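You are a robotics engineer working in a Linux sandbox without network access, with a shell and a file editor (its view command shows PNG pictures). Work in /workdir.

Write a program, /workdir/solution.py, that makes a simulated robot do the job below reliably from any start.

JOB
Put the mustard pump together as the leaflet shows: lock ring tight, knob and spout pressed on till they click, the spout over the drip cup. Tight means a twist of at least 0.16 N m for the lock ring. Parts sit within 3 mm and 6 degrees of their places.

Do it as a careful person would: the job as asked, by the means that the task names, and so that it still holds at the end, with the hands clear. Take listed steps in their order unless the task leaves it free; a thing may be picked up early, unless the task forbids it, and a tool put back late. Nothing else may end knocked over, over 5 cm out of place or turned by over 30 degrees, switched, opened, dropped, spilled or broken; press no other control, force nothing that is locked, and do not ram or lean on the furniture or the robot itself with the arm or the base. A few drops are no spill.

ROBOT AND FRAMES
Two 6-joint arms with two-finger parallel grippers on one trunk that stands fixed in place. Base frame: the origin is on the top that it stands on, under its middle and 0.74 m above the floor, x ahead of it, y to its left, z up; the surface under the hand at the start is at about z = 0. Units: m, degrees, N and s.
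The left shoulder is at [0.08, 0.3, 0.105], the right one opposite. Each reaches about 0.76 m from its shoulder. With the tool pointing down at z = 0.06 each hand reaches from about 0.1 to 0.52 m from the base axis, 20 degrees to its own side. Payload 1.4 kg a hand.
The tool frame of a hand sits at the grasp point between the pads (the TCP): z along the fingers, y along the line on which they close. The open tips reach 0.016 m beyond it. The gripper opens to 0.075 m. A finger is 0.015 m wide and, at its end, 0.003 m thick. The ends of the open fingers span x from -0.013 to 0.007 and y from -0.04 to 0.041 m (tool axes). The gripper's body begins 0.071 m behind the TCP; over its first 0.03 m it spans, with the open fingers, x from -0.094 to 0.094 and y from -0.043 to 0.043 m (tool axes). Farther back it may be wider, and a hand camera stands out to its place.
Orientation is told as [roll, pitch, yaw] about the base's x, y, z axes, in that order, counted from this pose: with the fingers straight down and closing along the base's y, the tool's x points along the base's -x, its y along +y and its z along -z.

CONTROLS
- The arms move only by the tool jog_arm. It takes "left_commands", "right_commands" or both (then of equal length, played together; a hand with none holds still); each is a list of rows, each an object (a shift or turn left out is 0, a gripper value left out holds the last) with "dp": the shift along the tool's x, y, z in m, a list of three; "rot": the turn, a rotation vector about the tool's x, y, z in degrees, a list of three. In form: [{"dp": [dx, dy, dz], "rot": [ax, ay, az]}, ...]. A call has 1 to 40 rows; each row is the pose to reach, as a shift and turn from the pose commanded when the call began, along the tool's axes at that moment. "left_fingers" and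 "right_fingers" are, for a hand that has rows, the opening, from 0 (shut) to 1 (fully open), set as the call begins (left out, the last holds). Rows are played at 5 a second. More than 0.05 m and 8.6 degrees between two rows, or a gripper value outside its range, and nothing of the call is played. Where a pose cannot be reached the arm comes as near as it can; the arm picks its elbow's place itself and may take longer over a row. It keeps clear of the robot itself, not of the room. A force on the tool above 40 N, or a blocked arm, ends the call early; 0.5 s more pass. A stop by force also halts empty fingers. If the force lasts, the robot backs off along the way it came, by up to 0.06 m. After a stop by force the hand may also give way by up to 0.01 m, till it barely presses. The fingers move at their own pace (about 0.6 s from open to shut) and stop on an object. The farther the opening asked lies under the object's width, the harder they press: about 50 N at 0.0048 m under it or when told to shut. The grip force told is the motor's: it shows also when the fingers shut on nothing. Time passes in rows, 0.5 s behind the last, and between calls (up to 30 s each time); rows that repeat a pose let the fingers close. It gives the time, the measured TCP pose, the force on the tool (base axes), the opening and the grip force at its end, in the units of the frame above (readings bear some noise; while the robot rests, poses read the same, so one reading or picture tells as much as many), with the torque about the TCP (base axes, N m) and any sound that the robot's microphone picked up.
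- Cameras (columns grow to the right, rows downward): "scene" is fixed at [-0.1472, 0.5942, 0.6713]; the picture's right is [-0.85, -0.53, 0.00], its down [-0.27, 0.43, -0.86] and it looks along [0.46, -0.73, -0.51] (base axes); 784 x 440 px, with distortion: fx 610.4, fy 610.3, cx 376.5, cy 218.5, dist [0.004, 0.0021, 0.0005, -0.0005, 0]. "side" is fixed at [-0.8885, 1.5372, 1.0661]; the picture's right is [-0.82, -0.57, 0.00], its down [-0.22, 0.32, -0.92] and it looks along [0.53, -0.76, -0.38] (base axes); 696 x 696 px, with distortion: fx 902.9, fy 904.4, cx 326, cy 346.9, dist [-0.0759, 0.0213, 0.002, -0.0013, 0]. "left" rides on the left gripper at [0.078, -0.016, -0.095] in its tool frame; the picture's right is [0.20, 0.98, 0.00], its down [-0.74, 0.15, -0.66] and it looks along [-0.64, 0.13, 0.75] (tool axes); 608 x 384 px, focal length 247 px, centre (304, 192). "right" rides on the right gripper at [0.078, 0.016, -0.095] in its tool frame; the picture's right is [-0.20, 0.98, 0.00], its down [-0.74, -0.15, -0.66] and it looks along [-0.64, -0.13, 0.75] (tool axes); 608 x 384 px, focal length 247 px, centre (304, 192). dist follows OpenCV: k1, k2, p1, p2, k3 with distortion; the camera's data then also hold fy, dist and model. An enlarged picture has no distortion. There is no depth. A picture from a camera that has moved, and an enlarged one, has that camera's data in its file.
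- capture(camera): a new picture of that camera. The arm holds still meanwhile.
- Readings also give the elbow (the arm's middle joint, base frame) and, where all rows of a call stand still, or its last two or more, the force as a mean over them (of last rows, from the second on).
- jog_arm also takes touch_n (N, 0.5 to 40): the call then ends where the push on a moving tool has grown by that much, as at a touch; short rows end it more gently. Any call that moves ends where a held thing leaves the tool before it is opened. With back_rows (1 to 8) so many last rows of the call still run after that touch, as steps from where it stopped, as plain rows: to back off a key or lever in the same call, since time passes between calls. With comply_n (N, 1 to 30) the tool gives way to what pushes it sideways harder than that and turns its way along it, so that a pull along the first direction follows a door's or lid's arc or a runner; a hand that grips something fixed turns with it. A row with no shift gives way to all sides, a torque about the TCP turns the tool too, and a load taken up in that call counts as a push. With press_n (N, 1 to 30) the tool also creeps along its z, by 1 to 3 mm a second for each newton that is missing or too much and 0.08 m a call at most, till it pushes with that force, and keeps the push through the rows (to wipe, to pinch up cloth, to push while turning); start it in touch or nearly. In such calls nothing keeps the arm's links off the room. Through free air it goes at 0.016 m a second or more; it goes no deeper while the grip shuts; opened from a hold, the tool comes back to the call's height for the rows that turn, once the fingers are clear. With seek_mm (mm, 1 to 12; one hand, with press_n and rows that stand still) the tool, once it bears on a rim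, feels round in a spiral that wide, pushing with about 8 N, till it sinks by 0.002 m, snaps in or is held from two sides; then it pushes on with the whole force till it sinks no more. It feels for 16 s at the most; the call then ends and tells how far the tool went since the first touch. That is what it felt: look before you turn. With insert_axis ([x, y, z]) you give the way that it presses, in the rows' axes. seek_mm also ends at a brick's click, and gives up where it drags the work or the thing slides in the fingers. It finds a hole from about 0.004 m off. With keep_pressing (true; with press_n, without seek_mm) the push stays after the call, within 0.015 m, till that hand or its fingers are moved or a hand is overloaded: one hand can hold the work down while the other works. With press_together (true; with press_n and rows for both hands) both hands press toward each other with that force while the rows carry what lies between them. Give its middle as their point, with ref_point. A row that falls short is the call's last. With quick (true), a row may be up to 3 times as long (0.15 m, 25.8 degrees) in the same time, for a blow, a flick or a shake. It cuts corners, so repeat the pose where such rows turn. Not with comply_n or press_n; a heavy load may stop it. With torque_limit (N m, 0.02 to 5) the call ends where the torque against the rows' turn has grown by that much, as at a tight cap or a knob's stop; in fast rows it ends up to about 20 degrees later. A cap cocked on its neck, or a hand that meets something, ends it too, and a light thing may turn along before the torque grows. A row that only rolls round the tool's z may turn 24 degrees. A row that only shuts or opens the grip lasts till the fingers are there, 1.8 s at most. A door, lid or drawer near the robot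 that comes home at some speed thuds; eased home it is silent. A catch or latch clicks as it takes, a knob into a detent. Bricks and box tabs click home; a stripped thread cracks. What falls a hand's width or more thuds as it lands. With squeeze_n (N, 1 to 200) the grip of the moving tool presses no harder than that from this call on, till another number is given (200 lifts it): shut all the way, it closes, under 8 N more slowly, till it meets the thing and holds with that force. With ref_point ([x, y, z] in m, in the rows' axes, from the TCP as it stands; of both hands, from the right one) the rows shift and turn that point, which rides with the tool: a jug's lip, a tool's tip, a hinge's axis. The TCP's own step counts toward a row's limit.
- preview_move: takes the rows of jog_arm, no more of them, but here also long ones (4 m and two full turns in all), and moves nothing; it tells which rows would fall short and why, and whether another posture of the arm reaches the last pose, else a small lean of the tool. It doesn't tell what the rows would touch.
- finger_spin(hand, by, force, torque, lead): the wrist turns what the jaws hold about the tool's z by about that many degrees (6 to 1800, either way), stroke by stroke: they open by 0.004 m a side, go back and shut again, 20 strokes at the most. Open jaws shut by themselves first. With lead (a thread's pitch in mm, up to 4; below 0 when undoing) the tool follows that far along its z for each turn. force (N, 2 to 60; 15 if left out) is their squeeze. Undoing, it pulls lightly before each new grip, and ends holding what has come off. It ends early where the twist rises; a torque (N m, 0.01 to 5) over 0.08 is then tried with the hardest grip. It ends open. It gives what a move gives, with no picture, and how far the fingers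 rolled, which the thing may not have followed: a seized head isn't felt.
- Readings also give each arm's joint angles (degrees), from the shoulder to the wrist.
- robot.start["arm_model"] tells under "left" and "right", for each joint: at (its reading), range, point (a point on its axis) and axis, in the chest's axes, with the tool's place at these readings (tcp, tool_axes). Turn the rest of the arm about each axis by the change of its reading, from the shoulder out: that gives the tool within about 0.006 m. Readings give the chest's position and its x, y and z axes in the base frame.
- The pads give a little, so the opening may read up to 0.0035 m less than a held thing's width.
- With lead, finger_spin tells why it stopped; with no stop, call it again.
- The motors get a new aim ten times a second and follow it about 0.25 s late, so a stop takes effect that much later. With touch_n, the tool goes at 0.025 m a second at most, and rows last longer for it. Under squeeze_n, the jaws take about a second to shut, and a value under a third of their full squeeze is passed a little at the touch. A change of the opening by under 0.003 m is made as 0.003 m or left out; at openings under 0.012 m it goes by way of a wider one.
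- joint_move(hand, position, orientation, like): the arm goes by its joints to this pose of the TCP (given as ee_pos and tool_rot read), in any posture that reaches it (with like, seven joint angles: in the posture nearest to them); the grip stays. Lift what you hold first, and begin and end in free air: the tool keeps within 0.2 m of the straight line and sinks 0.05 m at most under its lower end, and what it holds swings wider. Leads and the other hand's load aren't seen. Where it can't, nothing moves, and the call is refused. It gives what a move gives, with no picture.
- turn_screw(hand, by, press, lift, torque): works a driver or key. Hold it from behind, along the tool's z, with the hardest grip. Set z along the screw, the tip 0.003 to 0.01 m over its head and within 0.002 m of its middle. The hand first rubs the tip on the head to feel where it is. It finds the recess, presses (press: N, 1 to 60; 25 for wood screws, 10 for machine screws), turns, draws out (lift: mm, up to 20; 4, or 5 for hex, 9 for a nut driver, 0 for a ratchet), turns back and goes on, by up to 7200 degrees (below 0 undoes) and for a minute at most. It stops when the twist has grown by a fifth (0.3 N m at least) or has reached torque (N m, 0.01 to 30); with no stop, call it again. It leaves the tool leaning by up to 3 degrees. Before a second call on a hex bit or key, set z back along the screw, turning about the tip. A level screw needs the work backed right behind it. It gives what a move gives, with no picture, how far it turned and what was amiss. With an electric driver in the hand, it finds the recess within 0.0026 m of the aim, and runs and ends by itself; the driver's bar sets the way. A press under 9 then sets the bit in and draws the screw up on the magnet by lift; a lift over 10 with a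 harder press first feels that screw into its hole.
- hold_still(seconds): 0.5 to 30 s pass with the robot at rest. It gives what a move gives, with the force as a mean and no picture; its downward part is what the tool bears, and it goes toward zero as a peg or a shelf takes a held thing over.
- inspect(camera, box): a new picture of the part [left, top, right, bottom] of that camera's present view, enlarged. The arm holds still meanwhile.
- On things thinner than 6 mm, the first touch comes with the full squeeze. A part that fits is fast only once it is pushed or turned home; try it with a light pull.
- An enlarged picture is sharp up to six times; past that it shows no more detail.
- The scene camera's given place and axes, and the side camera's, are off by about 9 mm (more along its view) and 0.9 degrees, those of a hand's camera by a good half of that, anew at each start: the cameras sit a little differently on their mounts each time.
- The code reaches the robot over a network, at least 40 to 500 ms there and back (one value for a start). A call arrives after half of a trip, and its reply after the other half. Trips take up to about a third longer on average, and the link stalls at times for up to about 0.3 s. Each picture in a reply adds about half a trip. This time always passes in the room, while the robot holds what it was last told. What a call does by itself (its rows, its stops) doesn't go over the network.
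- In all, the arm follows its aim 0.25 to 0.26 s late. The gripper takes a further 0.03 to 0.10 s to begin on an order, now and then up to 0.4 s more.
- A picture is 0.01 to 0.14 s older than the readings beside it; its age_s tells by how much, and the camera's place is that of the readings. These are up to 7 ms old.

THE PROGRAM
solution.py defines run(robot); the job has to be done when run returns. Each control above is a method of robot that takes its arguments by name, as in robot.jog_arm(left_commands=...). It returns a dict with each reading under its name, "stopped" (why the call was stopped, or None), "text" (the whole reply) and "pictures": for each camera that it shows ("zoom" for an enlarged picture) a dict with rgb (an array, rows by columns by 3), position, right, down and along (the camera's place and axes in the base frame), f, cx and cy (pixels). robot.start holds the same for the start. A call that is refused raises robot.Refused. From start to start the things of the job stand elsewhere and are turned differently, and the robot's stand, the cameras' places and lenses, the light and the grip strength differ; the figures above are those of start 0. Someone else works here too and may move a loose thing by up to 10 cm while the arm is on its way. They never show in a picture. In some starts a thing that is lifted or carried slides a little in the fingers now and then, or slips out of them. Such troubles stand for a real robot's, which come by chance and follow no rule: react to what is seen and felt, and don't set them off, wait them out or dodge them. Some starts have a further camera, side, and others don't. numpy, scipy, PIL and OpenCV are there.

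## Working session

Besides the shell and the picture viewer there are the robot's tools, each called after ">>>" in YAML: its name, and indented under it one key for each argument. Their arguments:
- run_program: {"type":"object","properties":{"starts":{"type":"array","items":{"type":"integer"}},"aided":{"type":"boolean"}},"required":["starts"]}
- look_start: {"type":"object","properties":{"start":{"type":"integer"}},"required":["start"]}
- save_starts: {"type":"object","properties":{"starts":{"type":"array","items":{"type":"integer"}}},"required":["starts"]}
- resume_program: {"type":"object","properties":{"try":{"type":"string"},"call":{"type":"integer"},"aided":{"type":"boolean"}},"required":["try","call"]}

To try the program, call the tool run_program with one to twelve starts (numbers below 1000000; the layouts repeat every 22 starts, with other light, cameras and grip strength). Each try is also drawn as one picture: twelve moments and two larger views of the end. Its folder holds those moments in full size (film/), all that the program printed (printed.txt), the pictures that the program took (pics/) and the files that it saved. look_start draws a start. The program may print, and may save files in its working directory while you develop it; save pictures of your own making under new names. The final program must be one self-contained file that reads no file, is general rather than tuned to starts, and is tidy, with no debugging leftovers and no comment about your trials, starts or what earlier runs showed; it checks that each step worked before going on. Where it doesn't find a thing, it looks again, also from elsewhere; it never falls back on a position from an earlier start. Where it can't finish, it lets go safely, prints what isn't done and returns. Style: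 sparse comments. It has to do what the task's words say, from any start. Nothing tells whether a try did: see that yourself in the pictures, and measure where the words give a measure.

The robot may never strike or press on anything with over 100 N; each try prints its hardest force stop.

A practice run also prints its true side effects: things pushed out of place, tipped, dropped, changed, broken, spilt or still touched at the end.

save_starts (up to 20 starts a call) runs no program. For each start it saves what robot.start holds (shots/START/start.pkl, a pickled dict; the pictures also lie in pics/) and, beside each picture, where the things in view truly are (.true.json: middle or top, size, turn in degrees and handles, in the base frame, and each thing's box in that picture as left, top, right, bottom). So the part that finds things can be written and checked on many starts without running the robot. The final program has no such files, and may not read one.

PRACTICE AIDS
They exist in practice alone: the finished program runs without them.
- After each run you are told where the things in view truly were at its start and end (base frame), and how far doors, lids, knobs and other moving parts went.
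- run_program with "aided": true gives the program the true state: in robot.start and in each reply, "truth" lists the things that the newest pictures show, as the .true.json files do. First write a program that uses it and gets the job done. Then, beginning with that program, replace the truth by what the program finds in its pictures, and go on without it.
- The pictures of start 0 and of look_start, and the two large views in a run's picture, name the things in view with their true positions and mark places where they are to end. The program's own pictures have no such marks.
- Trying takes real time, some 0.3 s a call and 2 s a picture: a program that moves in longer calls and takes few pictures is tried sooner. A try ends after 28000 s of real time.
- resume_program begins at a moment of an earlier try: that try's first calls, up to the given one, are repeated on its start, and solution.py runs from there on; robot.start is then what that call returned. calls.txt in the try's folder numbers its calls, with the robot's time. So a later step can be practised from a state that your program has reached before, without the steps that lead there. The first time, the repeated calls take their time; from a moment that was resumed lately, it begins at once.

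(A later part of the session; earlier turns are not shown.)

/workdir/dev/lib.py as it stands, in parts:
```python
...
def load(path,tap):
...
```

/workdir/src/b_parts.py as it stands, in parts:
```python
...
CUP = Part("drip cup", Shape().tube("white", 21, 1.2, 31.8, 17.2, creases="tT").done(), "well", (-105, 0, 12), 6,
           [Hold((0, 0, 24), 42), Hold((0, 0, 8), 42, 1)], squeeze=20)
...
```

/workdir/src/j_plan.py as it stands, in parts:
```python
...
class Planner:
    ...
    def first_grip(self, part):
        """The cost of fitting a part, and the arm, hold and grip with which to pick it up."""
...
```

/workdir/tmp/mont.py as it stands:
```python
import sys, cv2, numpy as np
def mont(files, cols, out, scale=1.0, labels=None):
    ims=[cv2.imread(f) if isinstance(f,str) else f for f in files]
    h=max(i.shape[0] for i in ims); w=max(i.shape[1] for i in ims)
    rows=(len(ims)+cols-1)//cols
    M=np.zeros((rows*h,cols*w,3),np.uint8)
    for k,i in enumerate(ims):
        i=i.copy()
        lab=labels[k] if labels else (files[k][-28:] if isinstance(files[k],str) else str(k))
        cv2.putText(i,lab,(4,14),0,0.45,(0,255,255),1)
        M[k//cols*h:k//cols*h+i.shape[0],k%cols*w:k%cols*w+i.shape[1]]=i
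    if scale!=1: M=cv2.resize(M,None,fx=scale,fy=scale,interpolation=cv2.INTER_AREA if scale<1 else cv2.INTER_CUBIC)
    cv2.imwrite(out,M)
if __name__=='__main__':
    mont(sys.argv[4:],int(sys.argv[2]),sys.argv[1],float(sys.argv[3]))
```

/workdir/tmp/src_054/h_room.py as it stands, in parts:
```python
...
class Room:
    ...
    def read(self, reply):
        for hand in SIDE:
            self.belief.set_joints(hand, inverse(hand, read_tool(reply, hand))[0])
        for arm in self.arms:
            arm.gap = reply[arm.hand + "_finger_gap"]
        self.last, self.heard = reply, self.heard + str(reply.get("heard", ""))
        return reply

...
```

```bash
cd /workdir && dmesg 2>&1 | tail -5; cat /sys/fs/cgroup/memory.events /sys/fs/cgroup/memory.max /sys/fs/cgroup/memory.peak 2>&1 | head -12; cat runs/066_start296/calls.txt | cut -c1-100 | tr '\n' ';'; echo; awk '$2>870 && $2<1010' runs/066_start290/calls.txt | tr '\n' ';'; ls runs/066_start290/pics | grep png | tail -50 | tr '\n' ' '; cat dev/lib.py
```

```text
bash: line 365: dmesg: command not found
cat: /sys/fs/cgroup/memory.events: No such file or directory
cat: /sys/fs/cgroup/memory.max: No such file or directory
cat: /sys/fs/cgroup/memory.peak: No such file or directory
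1 0.9 s joint_move;2 7.3 s jog_arm;3 8.3 s joint_move;4 14.8 s jog_arm;5 15.1 s inspect;6 15.9 s inspect;7 21.5 s jog_arm;8 26.4 s jog_arm;9 26.7 s capture;10 31.2 s jog_arm;11 31.5 s capture;12 39.1 s jog_arm;13 39.4 s capture;14 44.9 s jog_arm;15 45.2 s capture;16 51.5 s jog_arm;17 51.8 s capture;18 52.6 s inspect;19 60.5 s jog_arm;20 60.8 s inspect;21 66.9 s jog_arm;22 67.2 s capture;23 71.2 s jog_arm;24 71.4 s capture;25 76.8 s jog_arm;26 81.8 s jog_arm;27 82.0 s capture;28 90.0 s jog_arm;29 90.3 s capture;30 94.2 s jog_arm;31 94.5 s capture;32 95.1 s inspect;33 100.7 s jog_arm;34 134.8 s jog_arm;35 135.0 s capture;36 135.6 s inspect;37 141.0 s jog_arm;38 141.3 s capture;39 141.9 s inspect;40 145.9 s jog_arm;41 146.1 s capture;42 146.7 s inspect;
400 871.7 s jog_arm;401 875.1 s jog_arm;402 876.0 s joint_move;403 877.7 s jog_arm;404 879.1 s jog_arm;405 880.6 s jog_arm;406 882.0 s jog_arm;407 883.5 s jog_arm;408 885.0 s jog_arm;409 885.8 s jog_arm;410 887.7 s jog_arm;411 889.5 s jog_arm;412 892.4 s jog_arm;413 892.6 s inspect;414 892.8 s inspect;415 905.0 s jog_arm;416 905.1 s capture;417 905.4 s inspect;418 905.7 s inspect;419 905.9 s inspect;420 908.1 s jog_arm;421 908.3 s inspect;422 910.8 s jog_arm;423 911.0 s inspect;424 912.9 s jog_arm;425 916.5 s jog_arm;426 916.7 s inspect;427 923.3 s jog_arm;428 929.0 s jog_arm;429 929.1 s inspect;430 929.3 s inspect;431 935.4 s jog_arm;432 935.5 s inspect;433 935.8 s inspect;434 937.9 s jog_arm;435 938.1 s inspect;436 940.7 s jog_arm;437 940.8 s inspect;438 942.8 s jog_arm;439 943.7 s jog_arm;440 945.6 s jog_arm;441 948.4 s jog_arm;442 948.6 s inspect;443 957.4 s jog_arm;444 963.9 s jog_arm;445 969.3 s jog_arm;446 969.5 s inspect;447 969.7 s inspect;448 969.9 s inspect;449 972.4 s jog_arm;450 973.8 s jog_arm;451 975.3 s jog_arm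;452 975.4 s inspect;453 975.7 s inspect;454 977.6 s jog_arm;455 979.0 s jog_arm;456 980.5 s jog_arm;457 980.6 s inspect;458 980.9 s inspect;459 982.7 s jog_arm;460 984.2 s jog_arm;461 985.7 s jog_arm;462 985.8 s inspect;463 986.0 s inspect;464 987.9 s jog_arm;465 989.3 s jog_arm;466 990.8 s jog_arm;467 990.9 s inspect;468 991.1 s inspect;469 994.4 s jog_arm;470 996.6 s jog_arm;471 998.1 s jog_arm;472 999.6 s jog_arm;473 1001.5 s jog_arm;474 1002.4 s joint_move;475 1005.0 s jog_arm;476 1005.8 s joint_move;477 1008.4 s jog_arm;478 1009.3 s joint_move;467_zoom.png 469_zoom.png 472_zoom.png 476_zoom.png 477_zoom.png 479_zoom.png 480_zoom.png 482_zoom.png 484_zoom.png 489_zoom.png 493_zoom.png 494_zoom.png 495_zoom.png 499_zoom.png 500_zoom.png 505_zoom.png 506_zoom.png 510_zoom.png 511_zoom.png 515_zoom.png 516_zoom.png 533_zoom.png 534_zoom.png 535_zoom.png 538_right.png 539_zoom.png 540_zoom.png 541_zoom.png 543_zoom.png 546_zoom.png 549_zoom.png 553_zoom.png 557_zoom.png 558_zoom.png 560_zoom.png 561_zoom.png 563_zoom.png 566_zoom.png 570_zoom.png 575_zoom.png 581_zoom.png 582_zoom.png 583_zoom.png 587_zoom.png 588_zoom.png 592_zoom.png 593_zoom.png 609_zoom.png 610_zoom.png 611_zoom.png import os; os.environ.setdefault("OPENBLAS_NUM_THREADS","1")
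import glob,sys,pickle,json,os,time
sys.path.insert(0,'/workdir/tmp')
from mont import mont
for _f in sorted(glob.glob('/workdir/src/*.py')): exec(compile(open(_f).read(),_f,'exec'))
np.set_printoptions(precision=2,suppress=True,linewidth=170)
def draw(pic,items,things=(),gamma=.8,scale=1,crop=None,pad=25):
    im=(255*(pic.levels[0][...,::-1]/255)**gamma).astype(np.uint8).copy()
    o=np.zeros(2); us=[outline_in(pic,s,T,things,700) for s,T in items]
    if crop:
        U=np.vstack([u[0] for u in us])
        if len(U)<3: return np.zeros((crop,crop,3),np.uint8)
        c=(U.min(0)+U.max(0))/2; h=(U.max(0)-U.min(0)).max()/2+pad; scale=crop/2/h; o=c-h
    size=(crop,crop) if crop else tuple((pic.size*scale).astype(int))
    im=cv2.warpAffine(im,np.array([[scale,0,-o[0]*scale],[0,scale,-o[1]*scale]]),size,flags=cv2.INTER_CUBIC)
    for u,n,st,J in us:
        for p,s in zip((u-o)*scale,st): cv2.circle(im,(int(round(p[0])),int(round(p[1]))),1 if scale>1.5 else 0,(0,255,0) if s>=0 else (255,0,255),-1)
    return im
def fmt(T): 
    return '[%6.1f %6.1f %6.1f] yaw %6.1f lean %4.1f'%(*(T[:3,3]*1e3),heading(T)/DEG,lean(T)/DEG)
TN={'drip cup':'drip cup','lid':'pump lid','barrel':'pump barrel','ball':'valve ball','plunger':'pump plunger','lock ring':'lock ring','knob':'pump knob','spout':'pump spout','spring':'pump spring'}
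class Tap:
    """dev wrapper of the robot: logs calls, keeps the newest truth"""
    def __init__(s,robot):
        s.robot=robot; s.start=robot.start; s.truth={t['name']:t for t in robot.start.get('truth',[])}; s.n=0; s.clock=0; s.last=robot.start
        s.obs=[]; s.Refused=robot.Refused; s.f=open('log.txt','w'); s.t0=time.process_time()
    def log(s,*a):
        if s.obs: o=s.obs; s.obs=[]; s.log(' obs',' | '.join(o))
        print('#%d t%.0f c%.0f'%(s.n,s.clock,time.process_time()-s.t0),*a,file=s.f,flush=True)
    def __getattr__(s,k):
        def call(**kw):
            try: r=getattr(s.robot,k)(**kw); s.n+=1
            except s.Refused as e: s.log('REFUSED',k,e); raise
            for t in r.get('truth') or []: s.truth[t['name']]=t
            if 'clock' in r: s.clock=r['clock']; s.last=r
            if r.get('stopped'): s.log('STOPPED',r['stopped'][:90])
            for l in r.get('text','').split('\n'):
                if 'out of reach' in l: s.log('REACH',l[50:200])
            for key in r:
                if 'sound' in key or 'hear' in key: s.log('SOUND',key,r[key])
            return r
        return call
def instrument(tap,save=False):
    global fit_pose
    orig=Room.observe
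    def observe(self,pic,name,*a,**k):
        T0=self.pose(name); fit=orig(self,pic,name,*a,**k); nm=getattr(name,'name',name); c=self.shape(name).centre
        d=(apply(fit.T,c[None])-apply(T0,c[None]))[0]*1e3
        if fit.count: tap.obs.append('%s:%s %.2f%s/%d %.1f'%(pic.camera[0],nm[-5:],fit.score,'' if fit.good else '!',fit.count,length(d)))
        if save and fit.count and (nm not in('well','board') or save>1): cv2.imwrite('o%03d_%s_%s.jpg'%(tap.n,pic.camera[0],nm.replace(' ','')),draw(pic,[(self.shape(name),self.pose(name))],self.screens(name,*k.get('without',())))[::(1 if pic.camera=='scene' else -1),::(1 if pic.camera=='scene' else -1)])
        return fit
    Room.observe=observe
def slim(p): return dict(on_board=getattr(p,'on_board',None),data=p.data,T=p.T,camera=p.camera,blockers=[('c',np.c_[s.c,s.r],B) if isinstance(s,Cloud) else ('s',[FINGERS[1],FINGERS[-1],PALM].index(s),B) for s,B in p.blockers],grey=p.grey)
def fat(d):
    p=Picture(d['data'],d['T'],[(Cloud(b[1]) if b[0]=='c' else (FINGERS[1],FINGERS[-1],PALM)[b[1]],b[2]) for b in d['blockers'] if isinstance(b,tuple)]); p.camera=d['camera']; p.grey=d['grey']; p.on_board=d.get('on_board'); return p
import copyreg
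def _part(n): return next(p for p in PARTS if p.name==n)
class _P(pickle.Pickler):
    def persistent_id(s,o):
        if isinstance(o,Part): return ('p',o.name)
        if isinstance(o,Hold): return next(('h',p.name,p.holds.index(o)) for p in PARTS if o in p.holds)
        if isinstance(o,Tap): return ('t',)
        if isinstance(o,Cloud): return ('c',np.c_[o.c,o.r])
        if o is LEAFLET or o is LEAFLET_ANYWHERE: return ('l',o is LEAFLET)
        if isinstance(o,Picture): return ('pic',slim(o) if hasattr(o,'camera') else dict(data=o.data,T=o.T,camera=None,blockers=[],grey=o.grey))
        if isinstance(o,(Job,Room,Arm,Belief,Planner)) : return None
def save(job,name):
    objs=dict(job=job.__dict__.copy(),room=job.room.__dict__.copy(),belief=job.room.belief.__dict__,arms=[a.__dict__.copy() for a in job.room.arms])
    for k in ('room','plan','finder'): objs['job'].pop(k,None)
    for k in ('belief','arms','robot'): objs['room'].pop(k)
    objs['room']['last']={k:v for k,v in job.room.last.items() if k!='pictures'}
    for a in objs['arms']: a.pop('room')
    objs['n']=job.room.robot.n; objs['truth']=job.room.robot.truth
    _P(open(name+'.pkl','wb')).dump(objs); job.room.robot.log('SAVED',name)
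def load(path,tap):
    class U(pickle.Unpickler):
        def persistent_load(s,i): return _part(i[1]) if i[0]=='p' else _part(i[1]).holds[i[2]] if i[0]=='h' else fat(i[1]) if i[0]=='pic' else Cloud(i[1]) if i[0]=='c' else (LEAFLET_ANYWHERE,LEAFLET)[i[1]] if i[0]=='l' else tap
    o=U(open(path,'rb')).load(); job=Job.__new__(Job); room=Room.__new__(Room); b=Belief(); b.__dict__.update(o['belief'])
    for h in SIDE:
        if (h,'flex') not in b.slots: b.renew((h,'flex'),np.diag(JOINT_FLEX**2))
    room.heard=''; room.wary=False; room.leaflet=(LEAFLET_ANYWHERE,LEAFLET_AT); room.cloths=[]; room.__dict__.update(o['room'],belief=b,robot=tap,arms=[])
    for a in o['arms']: arm=Arm.__new__(Arm); arm.__dict__.update(dict(adrift=True,bend=np.zeros(6),offset=np.zeros(6),lead=np.zeros(6),friction=FRICTION),**a); arm.room=room; room.arms.append(arm)
    job.snapped=[]; job.__dict__.update(o['job'],room=room,plan=Planner(room))
    if 'Finder' in globals(): job.finder=Finder(room)
    if tap is not None: tap.n=o['n']; tap.truth=o['truth']; room.last=tap.start if 'right_ee_pos' in tap.start else room.last
    return job
def wrapm(cls,name,before=None,after=None):
    orig=getattr(cls,name)
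    def f(self,*a,**k):
        if before: before(self,*a,**k)
        r=orig(self,*a,**k)
        if after: after(self,r,*a,**k)
        return r
    setattr(cls,name,f)
def trace(tap):
    L=tap.log
    wrapm(Arm,'settle',after=lambda s,r,T,*a,**k: L(' settle',s.hand[0],(s.tool()-T)[:3,3]*1e3,'off',(s.offset/DEG).round(1),*(('dq',((s.q-s.aim)/DEG).round(1),'q',(s.q/DEG).round(),tap.last.get(s.hand+'_ft_force')) if r>0.004 else ())))
    wrapm(Arm,'glide',after=lambda s,r,T,*a,**k: sys._getframe(2).f_code.co_name!='settle' and L(' glide',s.hand[0],'z %.1f'%(T[2,3]*1e3),(s.tool()-T)[:3,3]*1e3,'F',tap.last.get(s.hand+'_ft_force'),'T',tap.last.get(s.hand+'_torque')))
    wrapm(Arm,'travel',after=lambda s,r,q,*a,**k: L(' travel',s.hand[0],np.round(q/DEG).astype(int),(s.tool()-s.tool(q))[:3,3]*1e3))
    wrapm(Arm,'grip',after=lambda s,r,*a,**k: L(' grip',s.hand[0],'%.1f'%(s.gap*1e3),tap.last.get(s.hand+'_gripper_force')))
    wrapm(Room,'hang',before=lambda s,p,par,T,*a,**k: sys._getframe(2).f_code.co_name=='catch_slip' and L(' SLIP',(T-s.pose(p))[:3,3]*1e3,(lambda v:'%.2f/%d %.2f/%d ev %.0f'%(v['same'].score,v['same'].count,v['slid'].score,v['slid'].count,v['move']@v['slid'].info@v['move']))(sys._getframe(2).f_locals)))
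    wrapm(Job,'lower',before=lambda s,a,p,t,e: L(' lower aside %.1f h %.1f end %.1f'%(s.aside(p)*1e3,s.height(p)*1e3,e*1e3)),after=lambda s,r,a,p,t,e: L(' lowered',r,'aside %.1f h %.1f'%(s.aside(p)*1e3,s.height(p)*1e3)))
    def gt(s,p):
        t=tap.truth.get(TN[p.name]); w=tap.truth.get('mustard well')
        return t and w and 'truth %s yaw %s tilt %s well %s %s'%(t['centre'],t['yaw'],t['tilt'],w['centre'][:2],w['yaw'])
    wrapm(Job,'fit',before=lambda s,p: L('=====',p.name),after=lambda s,r,p: (L('DONE',p.name,fmt(inv(s.room.pose('well'))@s.room.pose(p)),gt(s,p)),save(s,'s_'+p.name.replace(' ',''))))
    wrapm(Job,'recover',before=lambda s,p,e: L('TROUBLE',type(e).__name__,e,gt(s,p)))
    wrapm(Job,'grasp',before=lambda s,a,p,h,G: L('GRASP',p.name,a.hand,p.holds.index(h),'tilt %.0f'%(np.arccos(-(s.room.pose(p)@G)[2,2])/DEG),fmt(s.room.pose(p))))
    wrapm(Job,'pick',after=lambda s,r,p: save(s,'s_held%d'%tap.n))
    wrapm(Belief,'widen',before=lambda s,a,b,f: tap.obs.append('WIDEN'))
    wrapm(Job,'peer_in',after=lambda s,r,a,p: L('PEER',p.name,r))
    wrapm(Job,'sits',after=lambda s,r,p: s.over_pump(p) and L('SITS',r,'aside %.1f h %.1f'%(s.aside(p)*1e3,s.height(p)*1e3)))
    wrapm(Planner,'onward',after=lambda s,r,a,p,h,G,leeway=0: leeway and L('ONWARD',r[1],'%.1f'%r[0]))
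    wrapm(Finder,'look_closer',after=lambda s,r,p,spot: L('CLOSER',p.name,r))
    wrapm(Finder,'search',after=lambda s,r,parts,*a: L('FOUND',[(p.name[-4:],(s.room.pose(p)[:3]@np.r_[p.shape.centre,1]*1e3).round().astype(int).tolist(),round(lean(s.room.pose(p))/DEG)) for p in parts if p in s.room.belief]))
def from_truth(job,tap,p):
    room=job.room; t=tap.truth[TN[p.name]]; off=room.pose('board')[:3,3]-np.r_[tap.truth['blue drying board']['centre'][:2],0]
    T=shift(np.array(t['centre'])+off)@turn(EZ,(t['yaw']+90)*DEG)@shift(-p.shape.centre); room.hang(p,'board',T,(2,2,.4),(.3,.3,2)); tap.log('TRUTH',p.name,t)

def devrun(robot,resume=None,parts=None,pics=True):
    tap=Tap(robot); instrument(tap,pics); trace(tap); job=load(resume,tap) if resume else Job(tap)
    try:
        if not resume: job.take_stock(); save(job,'s_found')
        for part in parts or PARTS:
            if part not in job.seated: job.fit(part)
    except (Failed,robot.Refused) as e: print('Gave up:',e); tap.log('GAVE UP',e)
    job.withdraw(); tap.log('END',[p.name for p in PARTS if p not in job.seated]); print('left',[p.name for p in PARTS if p not in job.seated])
```

View /workdir/runs/066_start296/film.png

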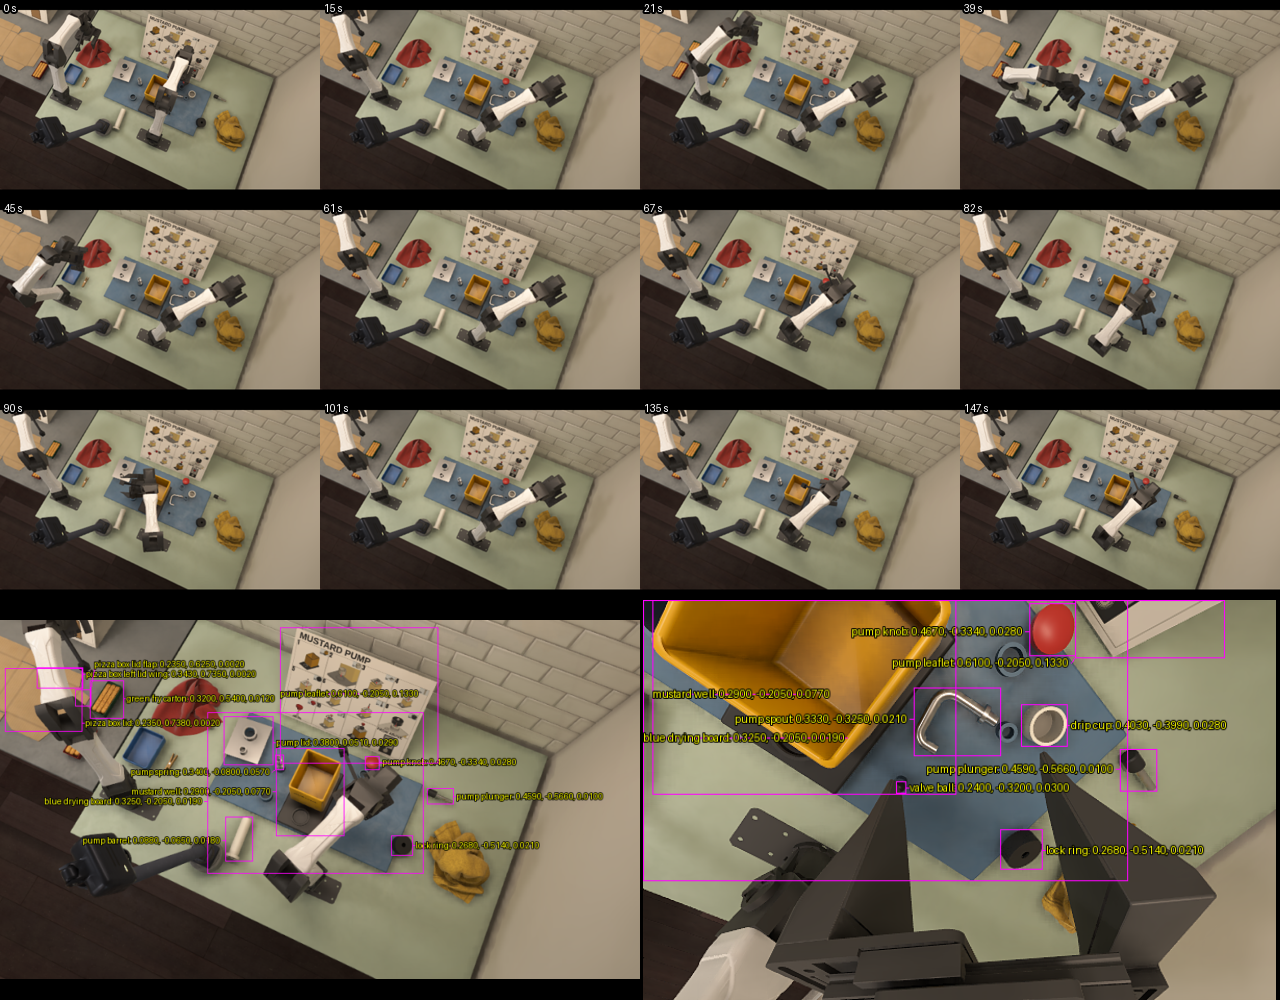

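View /workdir/tmp/m.jpg

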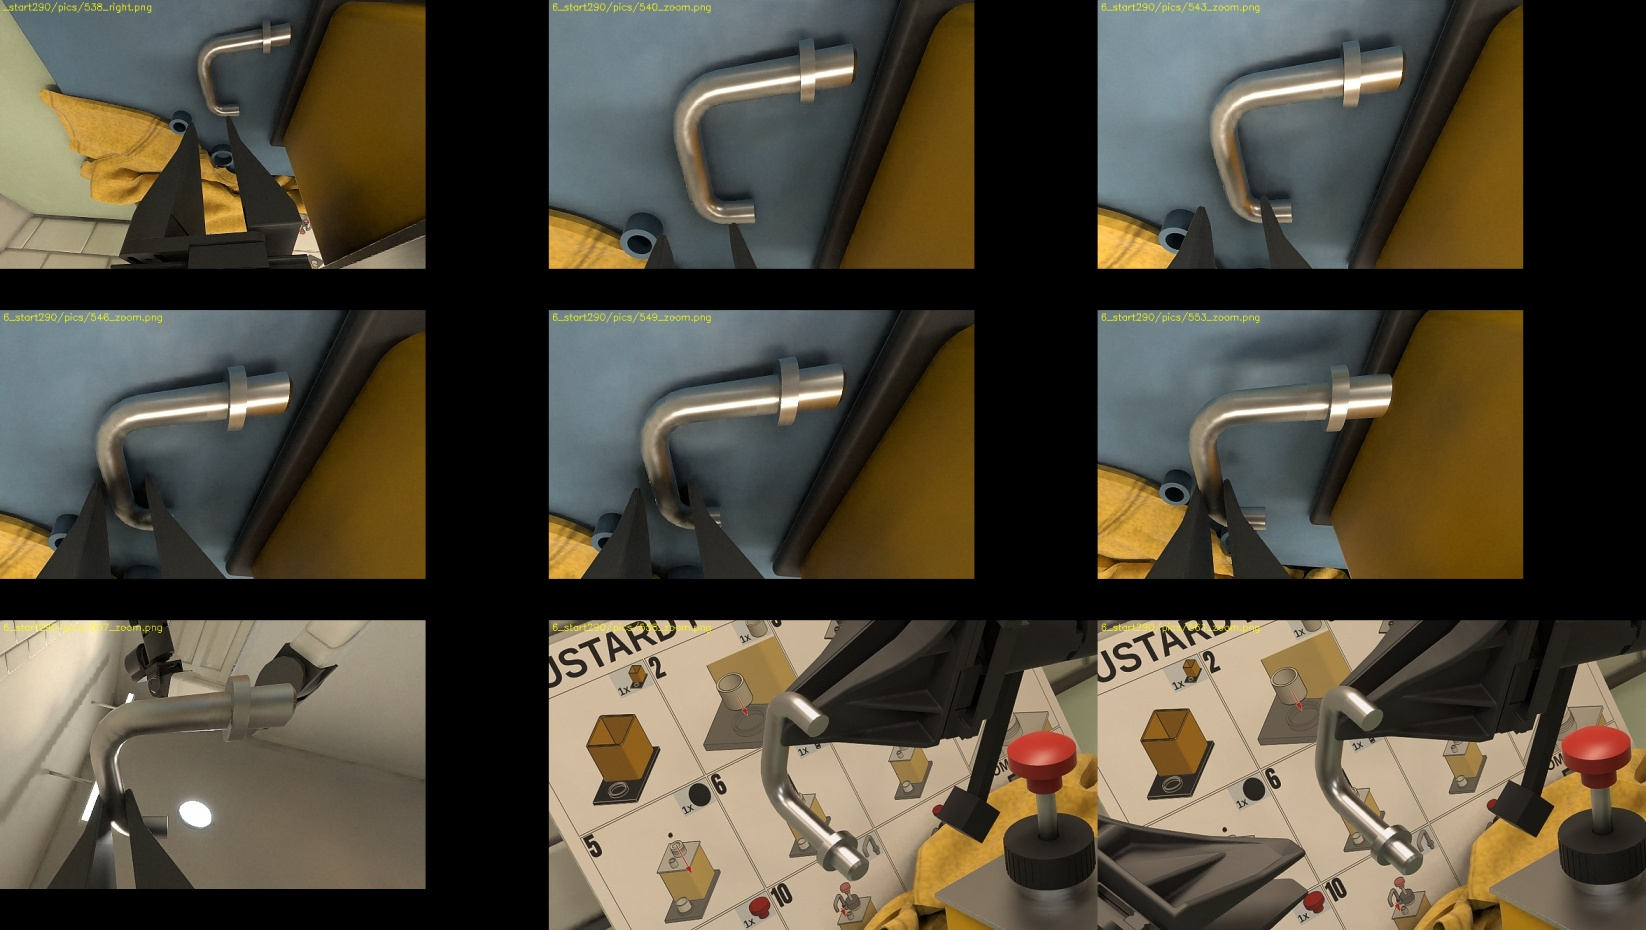

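>>> run_program:
  starts: [296,290]

```text
start 296: the program ran to its end; ended at 1331 s after 592 calls; force stops 0; side effects: none; picture: runs/067_start296/film.png
truly, at the start (base frame, m): drip cup middle [0.403, -0.399, 0.028], turned -108.0 degrees; pump lid middle [0.38, 0.051, 0.029], turned -85.0 degrees; pump barrel middle [0.088, -0.065, 0.018], turned -84.0 degrees; valve ball middle [0.24, -0.32, 0.03], turned 90.0 degrees; pump spring middle [0.34, -0.08, 0.057], turned -90.0 degrees; pump plunger middle [0.459, -0.566, 0.01], turned -6.0 degrees; lock ring middle [0.268, -0.514, 0.021], turned 149.0 degrees; pump knob middle [0.467, -0.334, 0.028], turned 104.0 degrees; pump spout middle [0.333, -0.325, 0.021], turned 103.0 degrees; red napkin middle [0.431, 0.276, 0.018], its own corners [[0.449, 0.269, 0.008], [0.483, 0.195, 0.01], [0.409, 0.161, 0.001], [0.329, 0.378, 0.001]], 33% lying open; mustard well middle [0.29, -0.205, 0.077], turned -90.0 degrees; blue drying board middle [0.325, -0.205, 0.019], turned -90.0 degrees; blue peg tin middle [0.22, 0.34, 0.015], turned -90.0 degrees; pump leaflet middle [0.61, -0.205, 0.133], turned -90.0 degrees; clothes peg middle [0.21, 0.245, 0.006], turned -90.0 degrees; green fry carton middle [0.32, 0.54, 0.012], turned -90.0 degrees
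truly, at the end (base frame, m): drip cup middle [0.22, -0.205, 0.04], turned 107.0 degrees; pump lid middle [0.325, -0.205, 0.151], turned -91.0 degrees; pump barrel middle [0.343, -0.205, 0.112], turned 53.0 degrees; valve ball middle [0.343, -0.205, 0.061], turned -165.0 degrees; pump spring middle [0.344, -0.205, 0.104], turned -83.0 degrees; pump plunger middle [0.343, -0.205, 0.189], turned -101.0 degrees; lock ring middle [0.343, -0.205, 0.169], turned -175.0 degrees; pump knob middle [0.343, -0.205, 0.232], turned 123.0 degrees; pump spout middle [0.253, -0.204, 0.19], turned -91.0 degrees; green fry carton middle [0.32, 0.54, 0.012], turned -90.0 degrees; yellow t-shirt middle [0.291, -0.682, 0.032], its own corners (two of the hem, then the upper outer ends) [[0.295, -0.761, 0.001], [0.287, -0.689, 0.001], [0.389, -0.633, 0.001], [0.214, -0.737, 0.001]], the middle of its top edge [0.313, -0.598, 0.005], 21% lying open; pizza box left lid wing middle [0.343, 0.735, 0.002], turned to 0.0 degrees (shut 90.0, open 0.0); pizza box lid flap middle [0.235, 0.625, 0.002], turned to 0.0 degrees (shut 90.0, open 0.0); pizza box lid middle [0.235, 0.738, 0.002], turned to 0.0 degrees (shut 90.0, open 0.0); red fry carton middle [0.16, 0.54, 0.012], turned -90.0 degrees; pizza box left back ear middle [0.353, 0.857, 0.002], turned to 0.0 degrees (shut 90.0, open 0.0)
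truly, parts that move: pizza box left lid wing turns from 90 (shut) to 0 (open) degrees: 0 at the start, 0 to 0 on the way, 0 at the end; pizza box lid flap turns from 90 (shut) to 0 (open) degrees: 0 at the start, 0 to 0 on the way, 0 at the end; pizza box lid turns from 90 (shut) to 0 (open) degrees: 0 at the start, 0 to 0 on the way, 0 at the end; pizza box left back ear turns from 90 (shut) to 0 (open) degrees: 0 at the start, 0 to 0 on the way, 0 at the end
Trying the spout again: the spout does not go in
left []

start 290: the program ran to its end; ended at 1171 s after 570 calls; force stops 0; side effects: none; picture: runs/067_start290/film.png
truly, at the start (base frame, m): drip cup middle [0.307, -0.457, 0.028], turned 60.0 degrees; pump lid middle [0.311, 0.02, 0.029], turned 90.0 degrees; pump barrel middle [0.178, -0.083, 0.076], turned 45.0 degrees; valve ball middle [0.24, -0.32, 0.03], turned 90.0 degrees; pump spring middle [0.34, -0.08, 0.057], turned -90.0 degrees; pump plunger middle [0.462, -0.361, 0.052], turned 38.0 degrees; lock ring middle [0.232, -0.462, 0.024], turned 103.0 degrees; pump knob middle [0.381, -0.589, 0.016], turned -144.0 degrees; pump spout middle [0.316, -0.314, 0.021], turned -76.0 degrees; red napkin middle [0.431, 0.276, 0.018], its own corners [[0.449, 0.269, 0.008], [0.483, 0.195, 0.01], [0.409, 0.161, 0.001], [0.329, 0.378, 0.001]], 33% lying open; yellow t-shirt middle [0.291, -0.682, 0.032], its own corners (two of the hem, then the upper outer ends) [[0.295, -0.761, 0.001], [0.287, -0.689, 0.001], [0.389, -0.633, 0.001], [0.214, -0.737, 0.001]], the middle of its top edge [0.313, -0.598, 0.005], 21% lying open; blue peg tin middle [0.22, 0.34, 0.015], turned -90.0 degrees; clothes peg middle [0.21, 0.245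, 0.006], turned -90.0 degrees; green fry carton middle [0.32, 0.54, 0.012], turned -90.0 degrees; red fry carton middle [0.16, 0.54, 0.012], turned -90.0 degrees; mustard well middle [0.29, -0.205, 0.077], turned -90.0 degrees
truly, at the end (base frame, m): drip cup middle [0.22, -0.204, 0.04], turned 179.0 degrees; pump lid middle [0.325, -0.205, 0.151], turned -91.0 degrees; pump barrel middle [0.343, -0.206, 0.112], turned -31.0 degrees; valve ball middle [0.343, -0.206, 0.061], turned -93.0 degrees; pump spring middle [0.344, -0.206, 0.104], turned -83.0 degrees; pump plunger middle [0.343, -0.206, 0.189], turned 67.0 degrees; lock ring middle [0.343, -0.206, 0.169], turned 157.0 degrees; pump knob middle [0.343, -0.206, 0.232], turned -6.0 degrees; pump spout middle [0.253, -0.203, 0.19], turned -92.0 degrees; green fry carton middle [0.32, 0.54, 0.012], turned -90.0 degrees; yellow t-shirt middle [0.291, -0.681, 0.032], its own corners (two of the hem, then the upper outer ends) [[0.295, -0.761, 0.001], [0.287, -0.689, 0.001], [0.388, -0.623, 0.001], [0.214, -0.737, 0.001]], the middle of its top edge [0.313, -0.597, 0.005], 21% lying open; pizza box left lid wing middle [0.343, 0.735, 0.002], turned to 0.0 degrees (shut 90.0, open 0.0); pizza box lid flap middle [0.235, 0.625, 0.002], turned to 0.0 degrees (shut 90.0, open 0.0); pizza box lid middle [0.235, 0.738, 0.002], turned to 0.0 degrees (shut 90.0, open 0.0); red fry carton middle [0.16, 0.54, 0.012], turned -90.0 degrees; blue peg tin middle [0.22, 0.34, 0.015], turned -90.0 degrees
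truly, parts that move: pizza box left lid wing turns from 90 (shut) to 0 (open) degrees: 0 at the start, 0 to 0 on the way, 0 at the end; pizza box lid flap turns from 90 (shut) to 0 (open) degrees: 0 at the start, 0 to 0 on the way, 0 at the end; pizza box lid turns from 90 (shut) to 0 (open) degrees: 0 at the start, 0 to 0 on the way, 0 at the end
left []
```

```bash
cd /workdir && head -c 1500 runs/067_start296/mem.txt; echo; awk '{print}' runs/067_start296/mem.txt | sed -n 20,75p | cut -c1-120; tail -1 runs/067_start296/mem.txt;  tail -1 runs/067_start290/mem.txt; head -44 runs/067_start296/calls.txt | tr '\n' ';'
python3 tmp/mont.py tmp/m.jpg 3 0.7 runs/066_start290/pics/{465,467,469,472,476,477,479,480,482,484,489,493}_*.png
```

```text
[('RLIMIT_AS', (-1, -1)), ('RLIMIT_CORE', (0, -1)), ('RLIMIT_CPU', (-1, -1)), ('RLIMIT_DATA', (-1, -1)), ('RLIMIT_FSIZE', (-1, -1)), ('RLIMIT_MEMLOCK', (8388608, 8388608)), ('RLIMIT_MSGQUEUE', (819200, 819200)), ('RLIMIT_NICE', (0, 0)), ('RLIMIT_NOFILE', (20000, 20000)), ('RLIMIT_NPROC', (15873, 15873)), ('RLIMIT_OFILE', (20000, 20000)), ('RLIMIT_RSS', (-1, -1)), ('RLIMIT_RTPRIO', (0, 0)), ('RLIMIT_RTTIME', (-1, -1)), ('RLIMIT_SIGPENDING', (15873, 15873)), ('RLIMIT_STACK', (8388608, -1))]
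>volume [] rss 199944 kB hwm 249664 kB 249664 vm 582624 kB cpu 5
<volume rss 287488 kB hwm 435416 kB 435416 vm 667060 kB cpu 7
>candidates ['ball'] rss 287488 kB hwm 435416 kB 435416 vm 667060 kB cpu 7
<candidates rss 304524 kB hwm 435416 kB 435416 vm 684092 kB cpu 7
>candidates ['spring'] rss 287624 kB hwm 435416 kB 435416 vm 667060 kB cpu 8
<candidates rss 307384 kB hwm 435416 kB 435416 vm 686944 kB cpu 8
>candidates ['lid'] rss 287632 kB hwm 435416 kB 435416 vm 667060 kB cpu 8
>guesses ['lid'] rss 287632 kB hwm 435416 kB 435416 vm 667060 kB cpu 8
<guesses rss 292536 kB hwm 435416 kB 435416 vm 671424 kB cpu 9
<candidates rss 311700 kB hwm 435416 kB 435416 vm 690544 kB cpu 10
>candidates ['knob'] rss 289328 kB hwm 435416 kB 435416 vm 668084 kB cpu 10
>guesses ['knob'] rss 289328 kB hwm 435416 kB 435416 vm 668084 kB cpu 10
<guesses rss 304260 kB hwm 435416 kB 435416 vm 682940 kB cpu 11
<candidates rss 313640 kB hwm 435416 kB 435416 vm 692280 kB cpu 12
>candidates ['lock ring'] rss 291580 kB 
>candidates ['barrel'] rss 292600 kB hwm 435416 kB 435416 vm 671156 kB cpu 13
>guesses ['barrel'] rss 292600 kB hwm 435416 kB 435416 vm 671156 kB cpu 13
<guesses rss 299996 kB hwm 435416 kB 435416 vm 678680 kB cpu 14
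<candidates rss 313732 kB hwm 435416 kB 435416 vm 692416 kB cpu 16
>candidates ['drip cup'] rss 293624 kB hwm 435416 kB 435416 vm 672180 kB cpu 16
>guesses ['drip cup'] rss 293624 kB hwm 435416 kB 435416 vm 672180 kB cpu 16
<guesses rss 300296 kB hwm 435416 kB 435416 vm 679904 kB cpu 17
<candidates rss 316756 kB hwm 435416 kB 435416 vm 696376 kB cpu 17
>candidates ['plunger'] rss 294736 kB hwm 435416 kB 435416 vm 674228 kB cpu 17
>guesses ['plunger'] rss 294736 kB hwm 435416 kB 435416 vm 674228 kB cpu 17
<guesses rss 301872 kB hwm 435416 kB 435416 vm 680548 kB cpu 18
<candidates rss 317264 kB hwm 435416 kB 435416 vm 695940 kB cpu 20
>candidates ['spout'] rss 294656 kB hwm 435416 kB 435416 vm 673204 kB cpu 20
>guesses ['spout'] rss 294656 kB hwm 435416 kB 435416 vm 673204 kB cpu 20
<guesses rss 320068 kB hwm 435416 kB 435416 vm 698744 kB cpu 27
<candidates rss 320068 kB hwm 435416 kB 435416 vm 698744 kB cpu 30
>close_ups ['drip cup'] rss 308424 kB hwm 435416 kB 435416 vm 687100 kB cpu 30
<close_ups rss 327508 kB hwm 435416 kB 435416 vm 706180 kB cpu 31
>volume [] rss 327508 kB hwm 435416 kB 435416 vm 706180 kB cpu 31
<volume rss 320160 kB hwm 435416 kB 435416 vm 698704 kB cpu 32
>candidates ['drip cup'] rss 320160 kB hwm 435416 kB 435416 vm 698704 kB cpu 32
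>guesses ['drip cup'] rss 320160 kB hwm 435416 kB 435416 vm 698704 kB cpu 32
<guesses rss 320160 kB hwm 435416 kB 435416 vm 698704 kB cpu 32
<candidates rss 339096 kB hwm 435416 kB 435416 vm 717768 kB cpu 33
>close_ups ['spout'] rss 339152 kB hwm 435416 kB 435416 vm 717768 kB cpu 33
<close_ups rss 339152 kB hwm 435416 kB 435416 vm 717768 kB cpu 34
>volume [] rss 339152 kB hwm 435416 kB 435416 vm 717768 kB cpu 34
<volume rss 323616 kB hwm 435416 kB 435416 vm 702104 kB cpu 34
>candidates ['spout'] rss 323616 kB hwm 435416 kB 435416 vm 702104 kB cpu 34
>guesses ['spout'] rss 323616 kB hwm 435416 kB 435416 vm 702104 kB cpu 34
<guesses rss 323616 kB hwm 435416 kB 435416 vm 702104 kB cpu 35
<candidates rss 342040 kB hwm 435416 kB 435416 vm 720656 kB cpu 36
>fit ['drip cup'] rss 215684 kB hwm 435416 kB 435416 vm 594300 kB cpu 36
>first_grip ['drip cup'] rss 215684 kB hwm 435416 kB 435416 vm 594300 kB cpu 36
<first_grip rss 215684 kB hwm 1043760 kB 1043760 vm 594300 kB cpu 40
<fit rss 226416 kB hwm 1043760 kB 1043760 vm 603292 kB cpu 45
>fit ['lid'] rss 226420 kB hwm 1043760 kB 1043760 vm 603292 kB cpu 45
>first_grip ['lid'] rss 226420 kB hwm 1043760 kB 1043760 vm 603292 kB cpu 45
<first_grip rss 227516 kB hwm 1043760 kB 1043760 vm 604388 kB cpu 48
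<fit rss 228064 kB hwm 1043760 kB 1043760 vm 604936 kB cpu 51
>fit ['barrel'] rss 228064 kB hwm 1043760 kB 1043760 vm 604936 kB cpu 51
>first_grip ['barrel'] rss 228064 kB hwm 1043760 kB 1043760 vm 604936 kB cpu 51
>handover ['barrel'] rss 228064 kB hwm 1043760 kB 1043760 vm 604936 kB cpu 53
<handover rss 228064 kB hwm 1043760 kB 1043760 vm 604936 kB cpu 54
>resting_places ['barrel'] rss 228064 kB hwm 1043760 kB 1043760 vm 604936 kB cpu 54
<resting_places rss 228784 kB hwm 1043760 kB 1043760 vm 605656 kB cpu 59
>handover ['barrel'] rss 228784 kB hwm 1043760 kB 1043760 vm 605656 kB cpu 59
<handover rss 228784 kB hwm 1043760 kB 1043760 vm 605656 kB cpu 59
>resting_places ['barrel'] rss 228784 kB hwm 1043760 kB 1043760 vm 605656 kB cpu 59
<resting_places rss 228784 kB hwm 1043760 kB 1043760 vm 605656 kB cpu 59
>handover ['barrel'] rss 228784 kB hwm 1043760 kB 1043760 vm 605656 kB cpu 59
<handover rss 228784 kB hwm 1043760 kB 1043760 vm 605656 kB cpu 60
>resting_places ['barrel'] rss 228784 kB hwm 1043760 kB 1043760 vm 605656 kB cpu 60
<resting_places rss 228784 kB hwm 1043760 kB 1043760 vm 605656 kB cpu 60
>handover ['barrel'] rss 228784 kB hwm 1043760 kB 1043760 vm 605656 kB cpu 60
<handover rss 228784 kB hwm 1043760 kB 1043760 vm 605656 kB cpu 60
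<fit rss 229168 kB hwm 1140692 kB 1140692 vm 605908 kB cpu 131
<fit rss 212308 kB hwm 1029188 kB 1029188 vm 589284 kB cpu 123
1 0.9 s joint_move;2 7.3 s jog_arm;3 8.3 s joint_move;4 14.9 s jog_arm;5 15.1 s inspect;6 15.9 s inspect;7 21.4 s jog_arm;8 26.3 s jog_arm;9 26.6 s capture;10 31.0 s jog_arm;11 31.3 s capture;12 38.9 s jog_arm;13 39.1 s capture;14 45.2 s jog_arm;15 45.5 s capture;16 50.7 s jog_arm;17 51.0 s capture;18 51.6 s inspect;19 59.8 s jog_arm;20 60.0 s inspect;21 66.1 s jog_arm;22 66.4 s capture;23 70.3 s jog_arm;24 70.6 s capture;25 75.8 s jog_arm;26 80.8 s jog_arm;27 81.1 s capture;28 85.7 s jog_arm;29 86.0 s capture;30 91.7 s jog_arm;31 92.0 s capture;32 92.5 s inspect;33 98.1 s jog_arm;34 127.0 s jog_arm;35 127.3 s capture;36 127.8 s inspect;37 134.5 s jog_arm;38 134.8 s capture;39 135.4 s inspect;40 138.5 s jog_arm;41 138.7 s capture;42 139.3 s inspect;43 143.7 s jog_arm;44 143.9 s capture;
```

View /workdir/tmp/m.jpg

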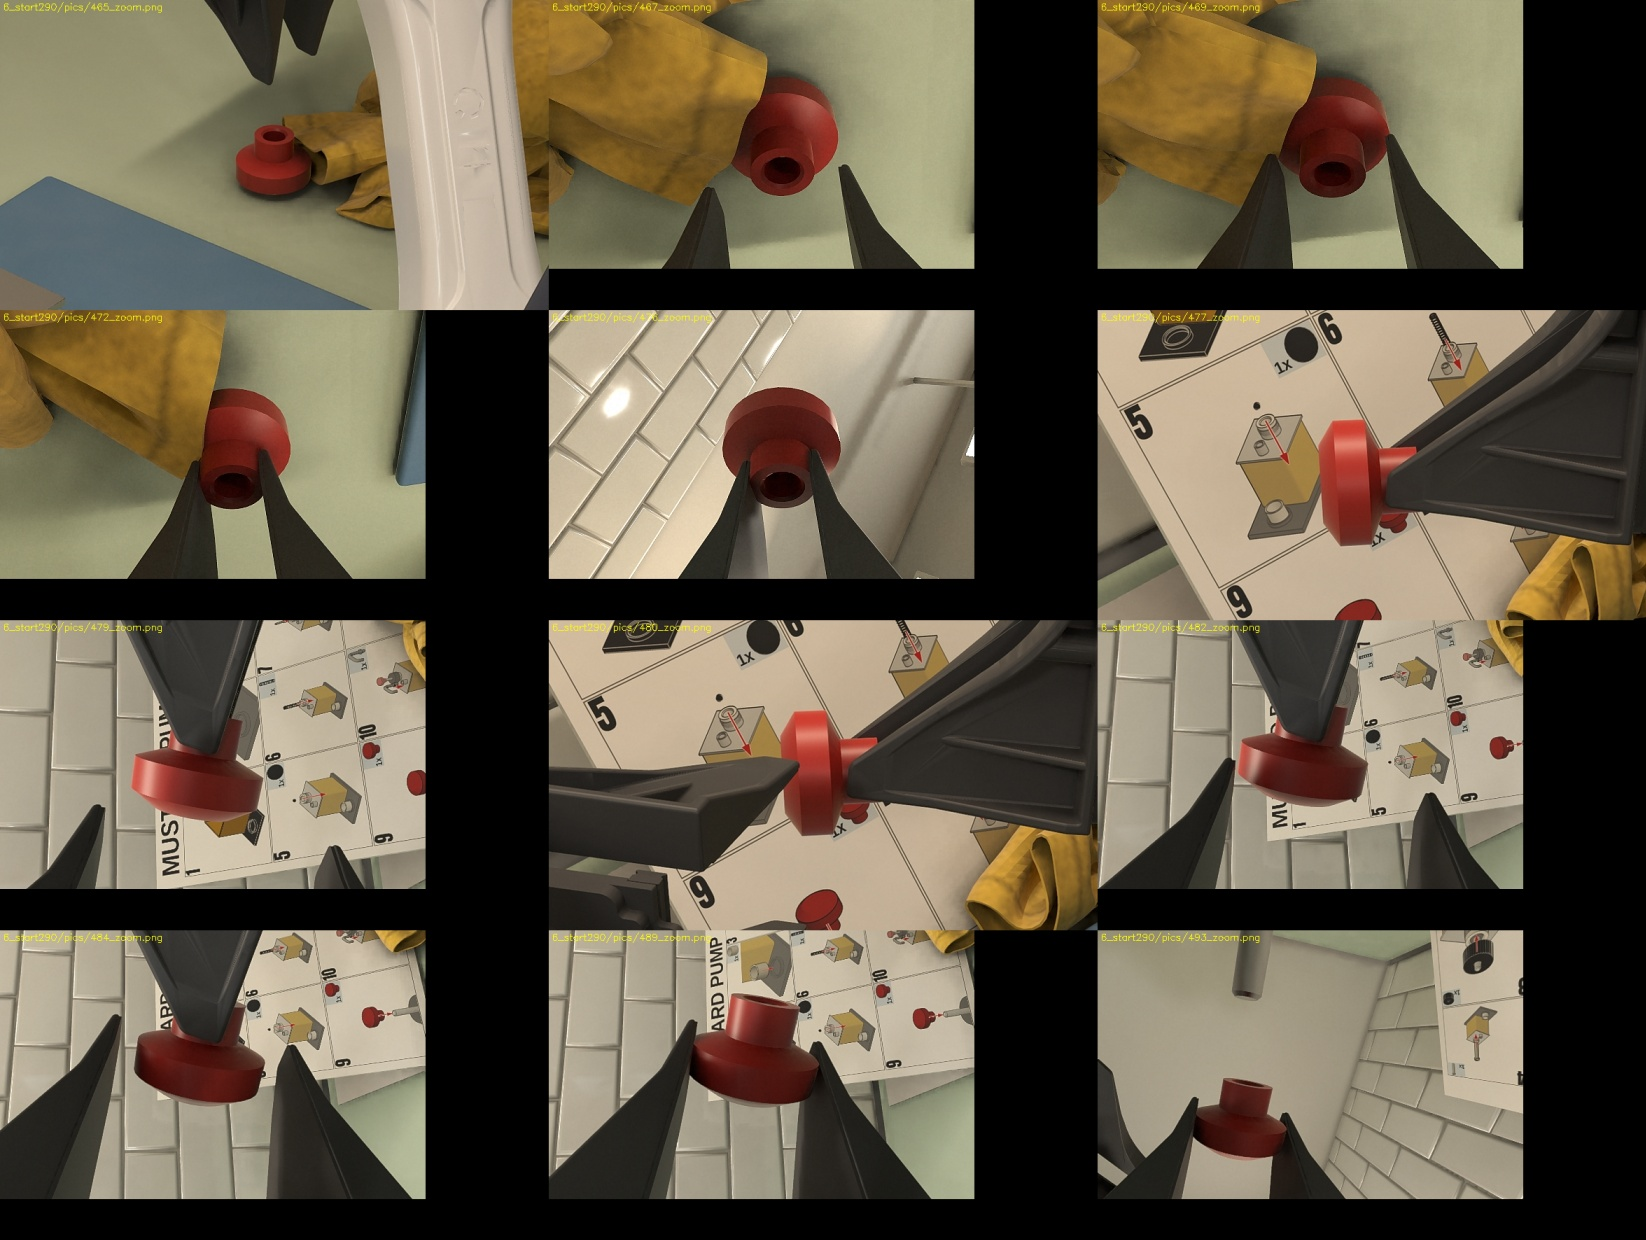

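```bash
cd /workdir && grep -n "knob" runs/067_start290/log.txt | head -12 | cut -c1-200; cat > tmp/x1.py <<'P'
exec(open('/workdir/dev/lib.py').read())
import tracemalloc
job=load('runs/067_start296/s_found.pkl',None); room=job.room
print('cloth balls',[len(s.c) for s,T in room.cloths])
def peak(cls,n):
    o=getattr(cls,n)
    def f(*a,**k):
        c0=tracemalloc.get_traced_memory()[0]; tracemalloc.reset_peak(); r=o(*a,**k); p=tracemalloc.get_traced_memory()[1]-c0
        P[cls.__name__+n]=max(P.get(cls.__name__+n,0),p>>20); return r
    setattr(cls,n,f)
tracemalloc.start()
for cls,n in ((Cloud,'distance'),(Shape,'distance'),(Arm,'room_left'),(Planner,'picking'),(Planner,'placing'),(Planner,'first_grip')):
    P={}; o=getattr(cls,n); peak(cls,n); job.plan.first_grip(CUP); setattr(cls,n,o); print(P)
P
python3 tmp/x1.py
```

```text
24:#31 t93 c28 FOUND [(' cup', [314, -458, 28], 0), ('lid', [322, 19, 29], 0), ('rrel', [188, -83, 77], 0), ('ball', [247, -320, 30], 0), ('ring', [350, -81, 57], 0), ('nger', [470, -363, 51], 1), ('r
346:#411 t870 c89 ===== knob
347:#411 t870 c98 GRASP knob right 1 tilt 8 [ 384.7 -593.8   30.7] yaw   85.0 lean 179.1
349:#417 t889 c99  obs r:board 0.95/41 4.1 | s:well 0.65/271 0.3 | s:lid 0.63/216 0.1 | s:unger 0.76/35 0.0 | r:knob 0.65/146 3.2 | s:knob 0.76/165 1.8
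351:#420 t893 c99  obs r:knob 0.65/145 0.7
353:#422 t896 c99  obs r:knob 0.66/129 1.0
356:#424 t900 c99  obs r:knob 0.74/110 1.1
360:#428 t911 c101  obs r:knob 0.68/110 0.1 | s:knob 0.67/97 4.8
361:#428 t911 c101 GRASP knob left 0 tilt 68 [ 320.7  -32.1  200.6] yaw -101.9 lean 95.6
363:#432 t920 c101  obs l:knob 0.63/80 3.7 | s:knob 0.90!/15 1.1
365:#434 t923 c101  obs l:knob 0.60/72 2.0
367:#436 t925 c101  obs l:knob 0.71/77 1.2
cloth balls [540]
{'Clouddistance': 808}
{'Shapedistance': 14}
{'Armroom_left': 818}
{'Plannerpicking': 820}
{'Plannerplacing': 555}
{'Plannerfirst_grip': 820}
```

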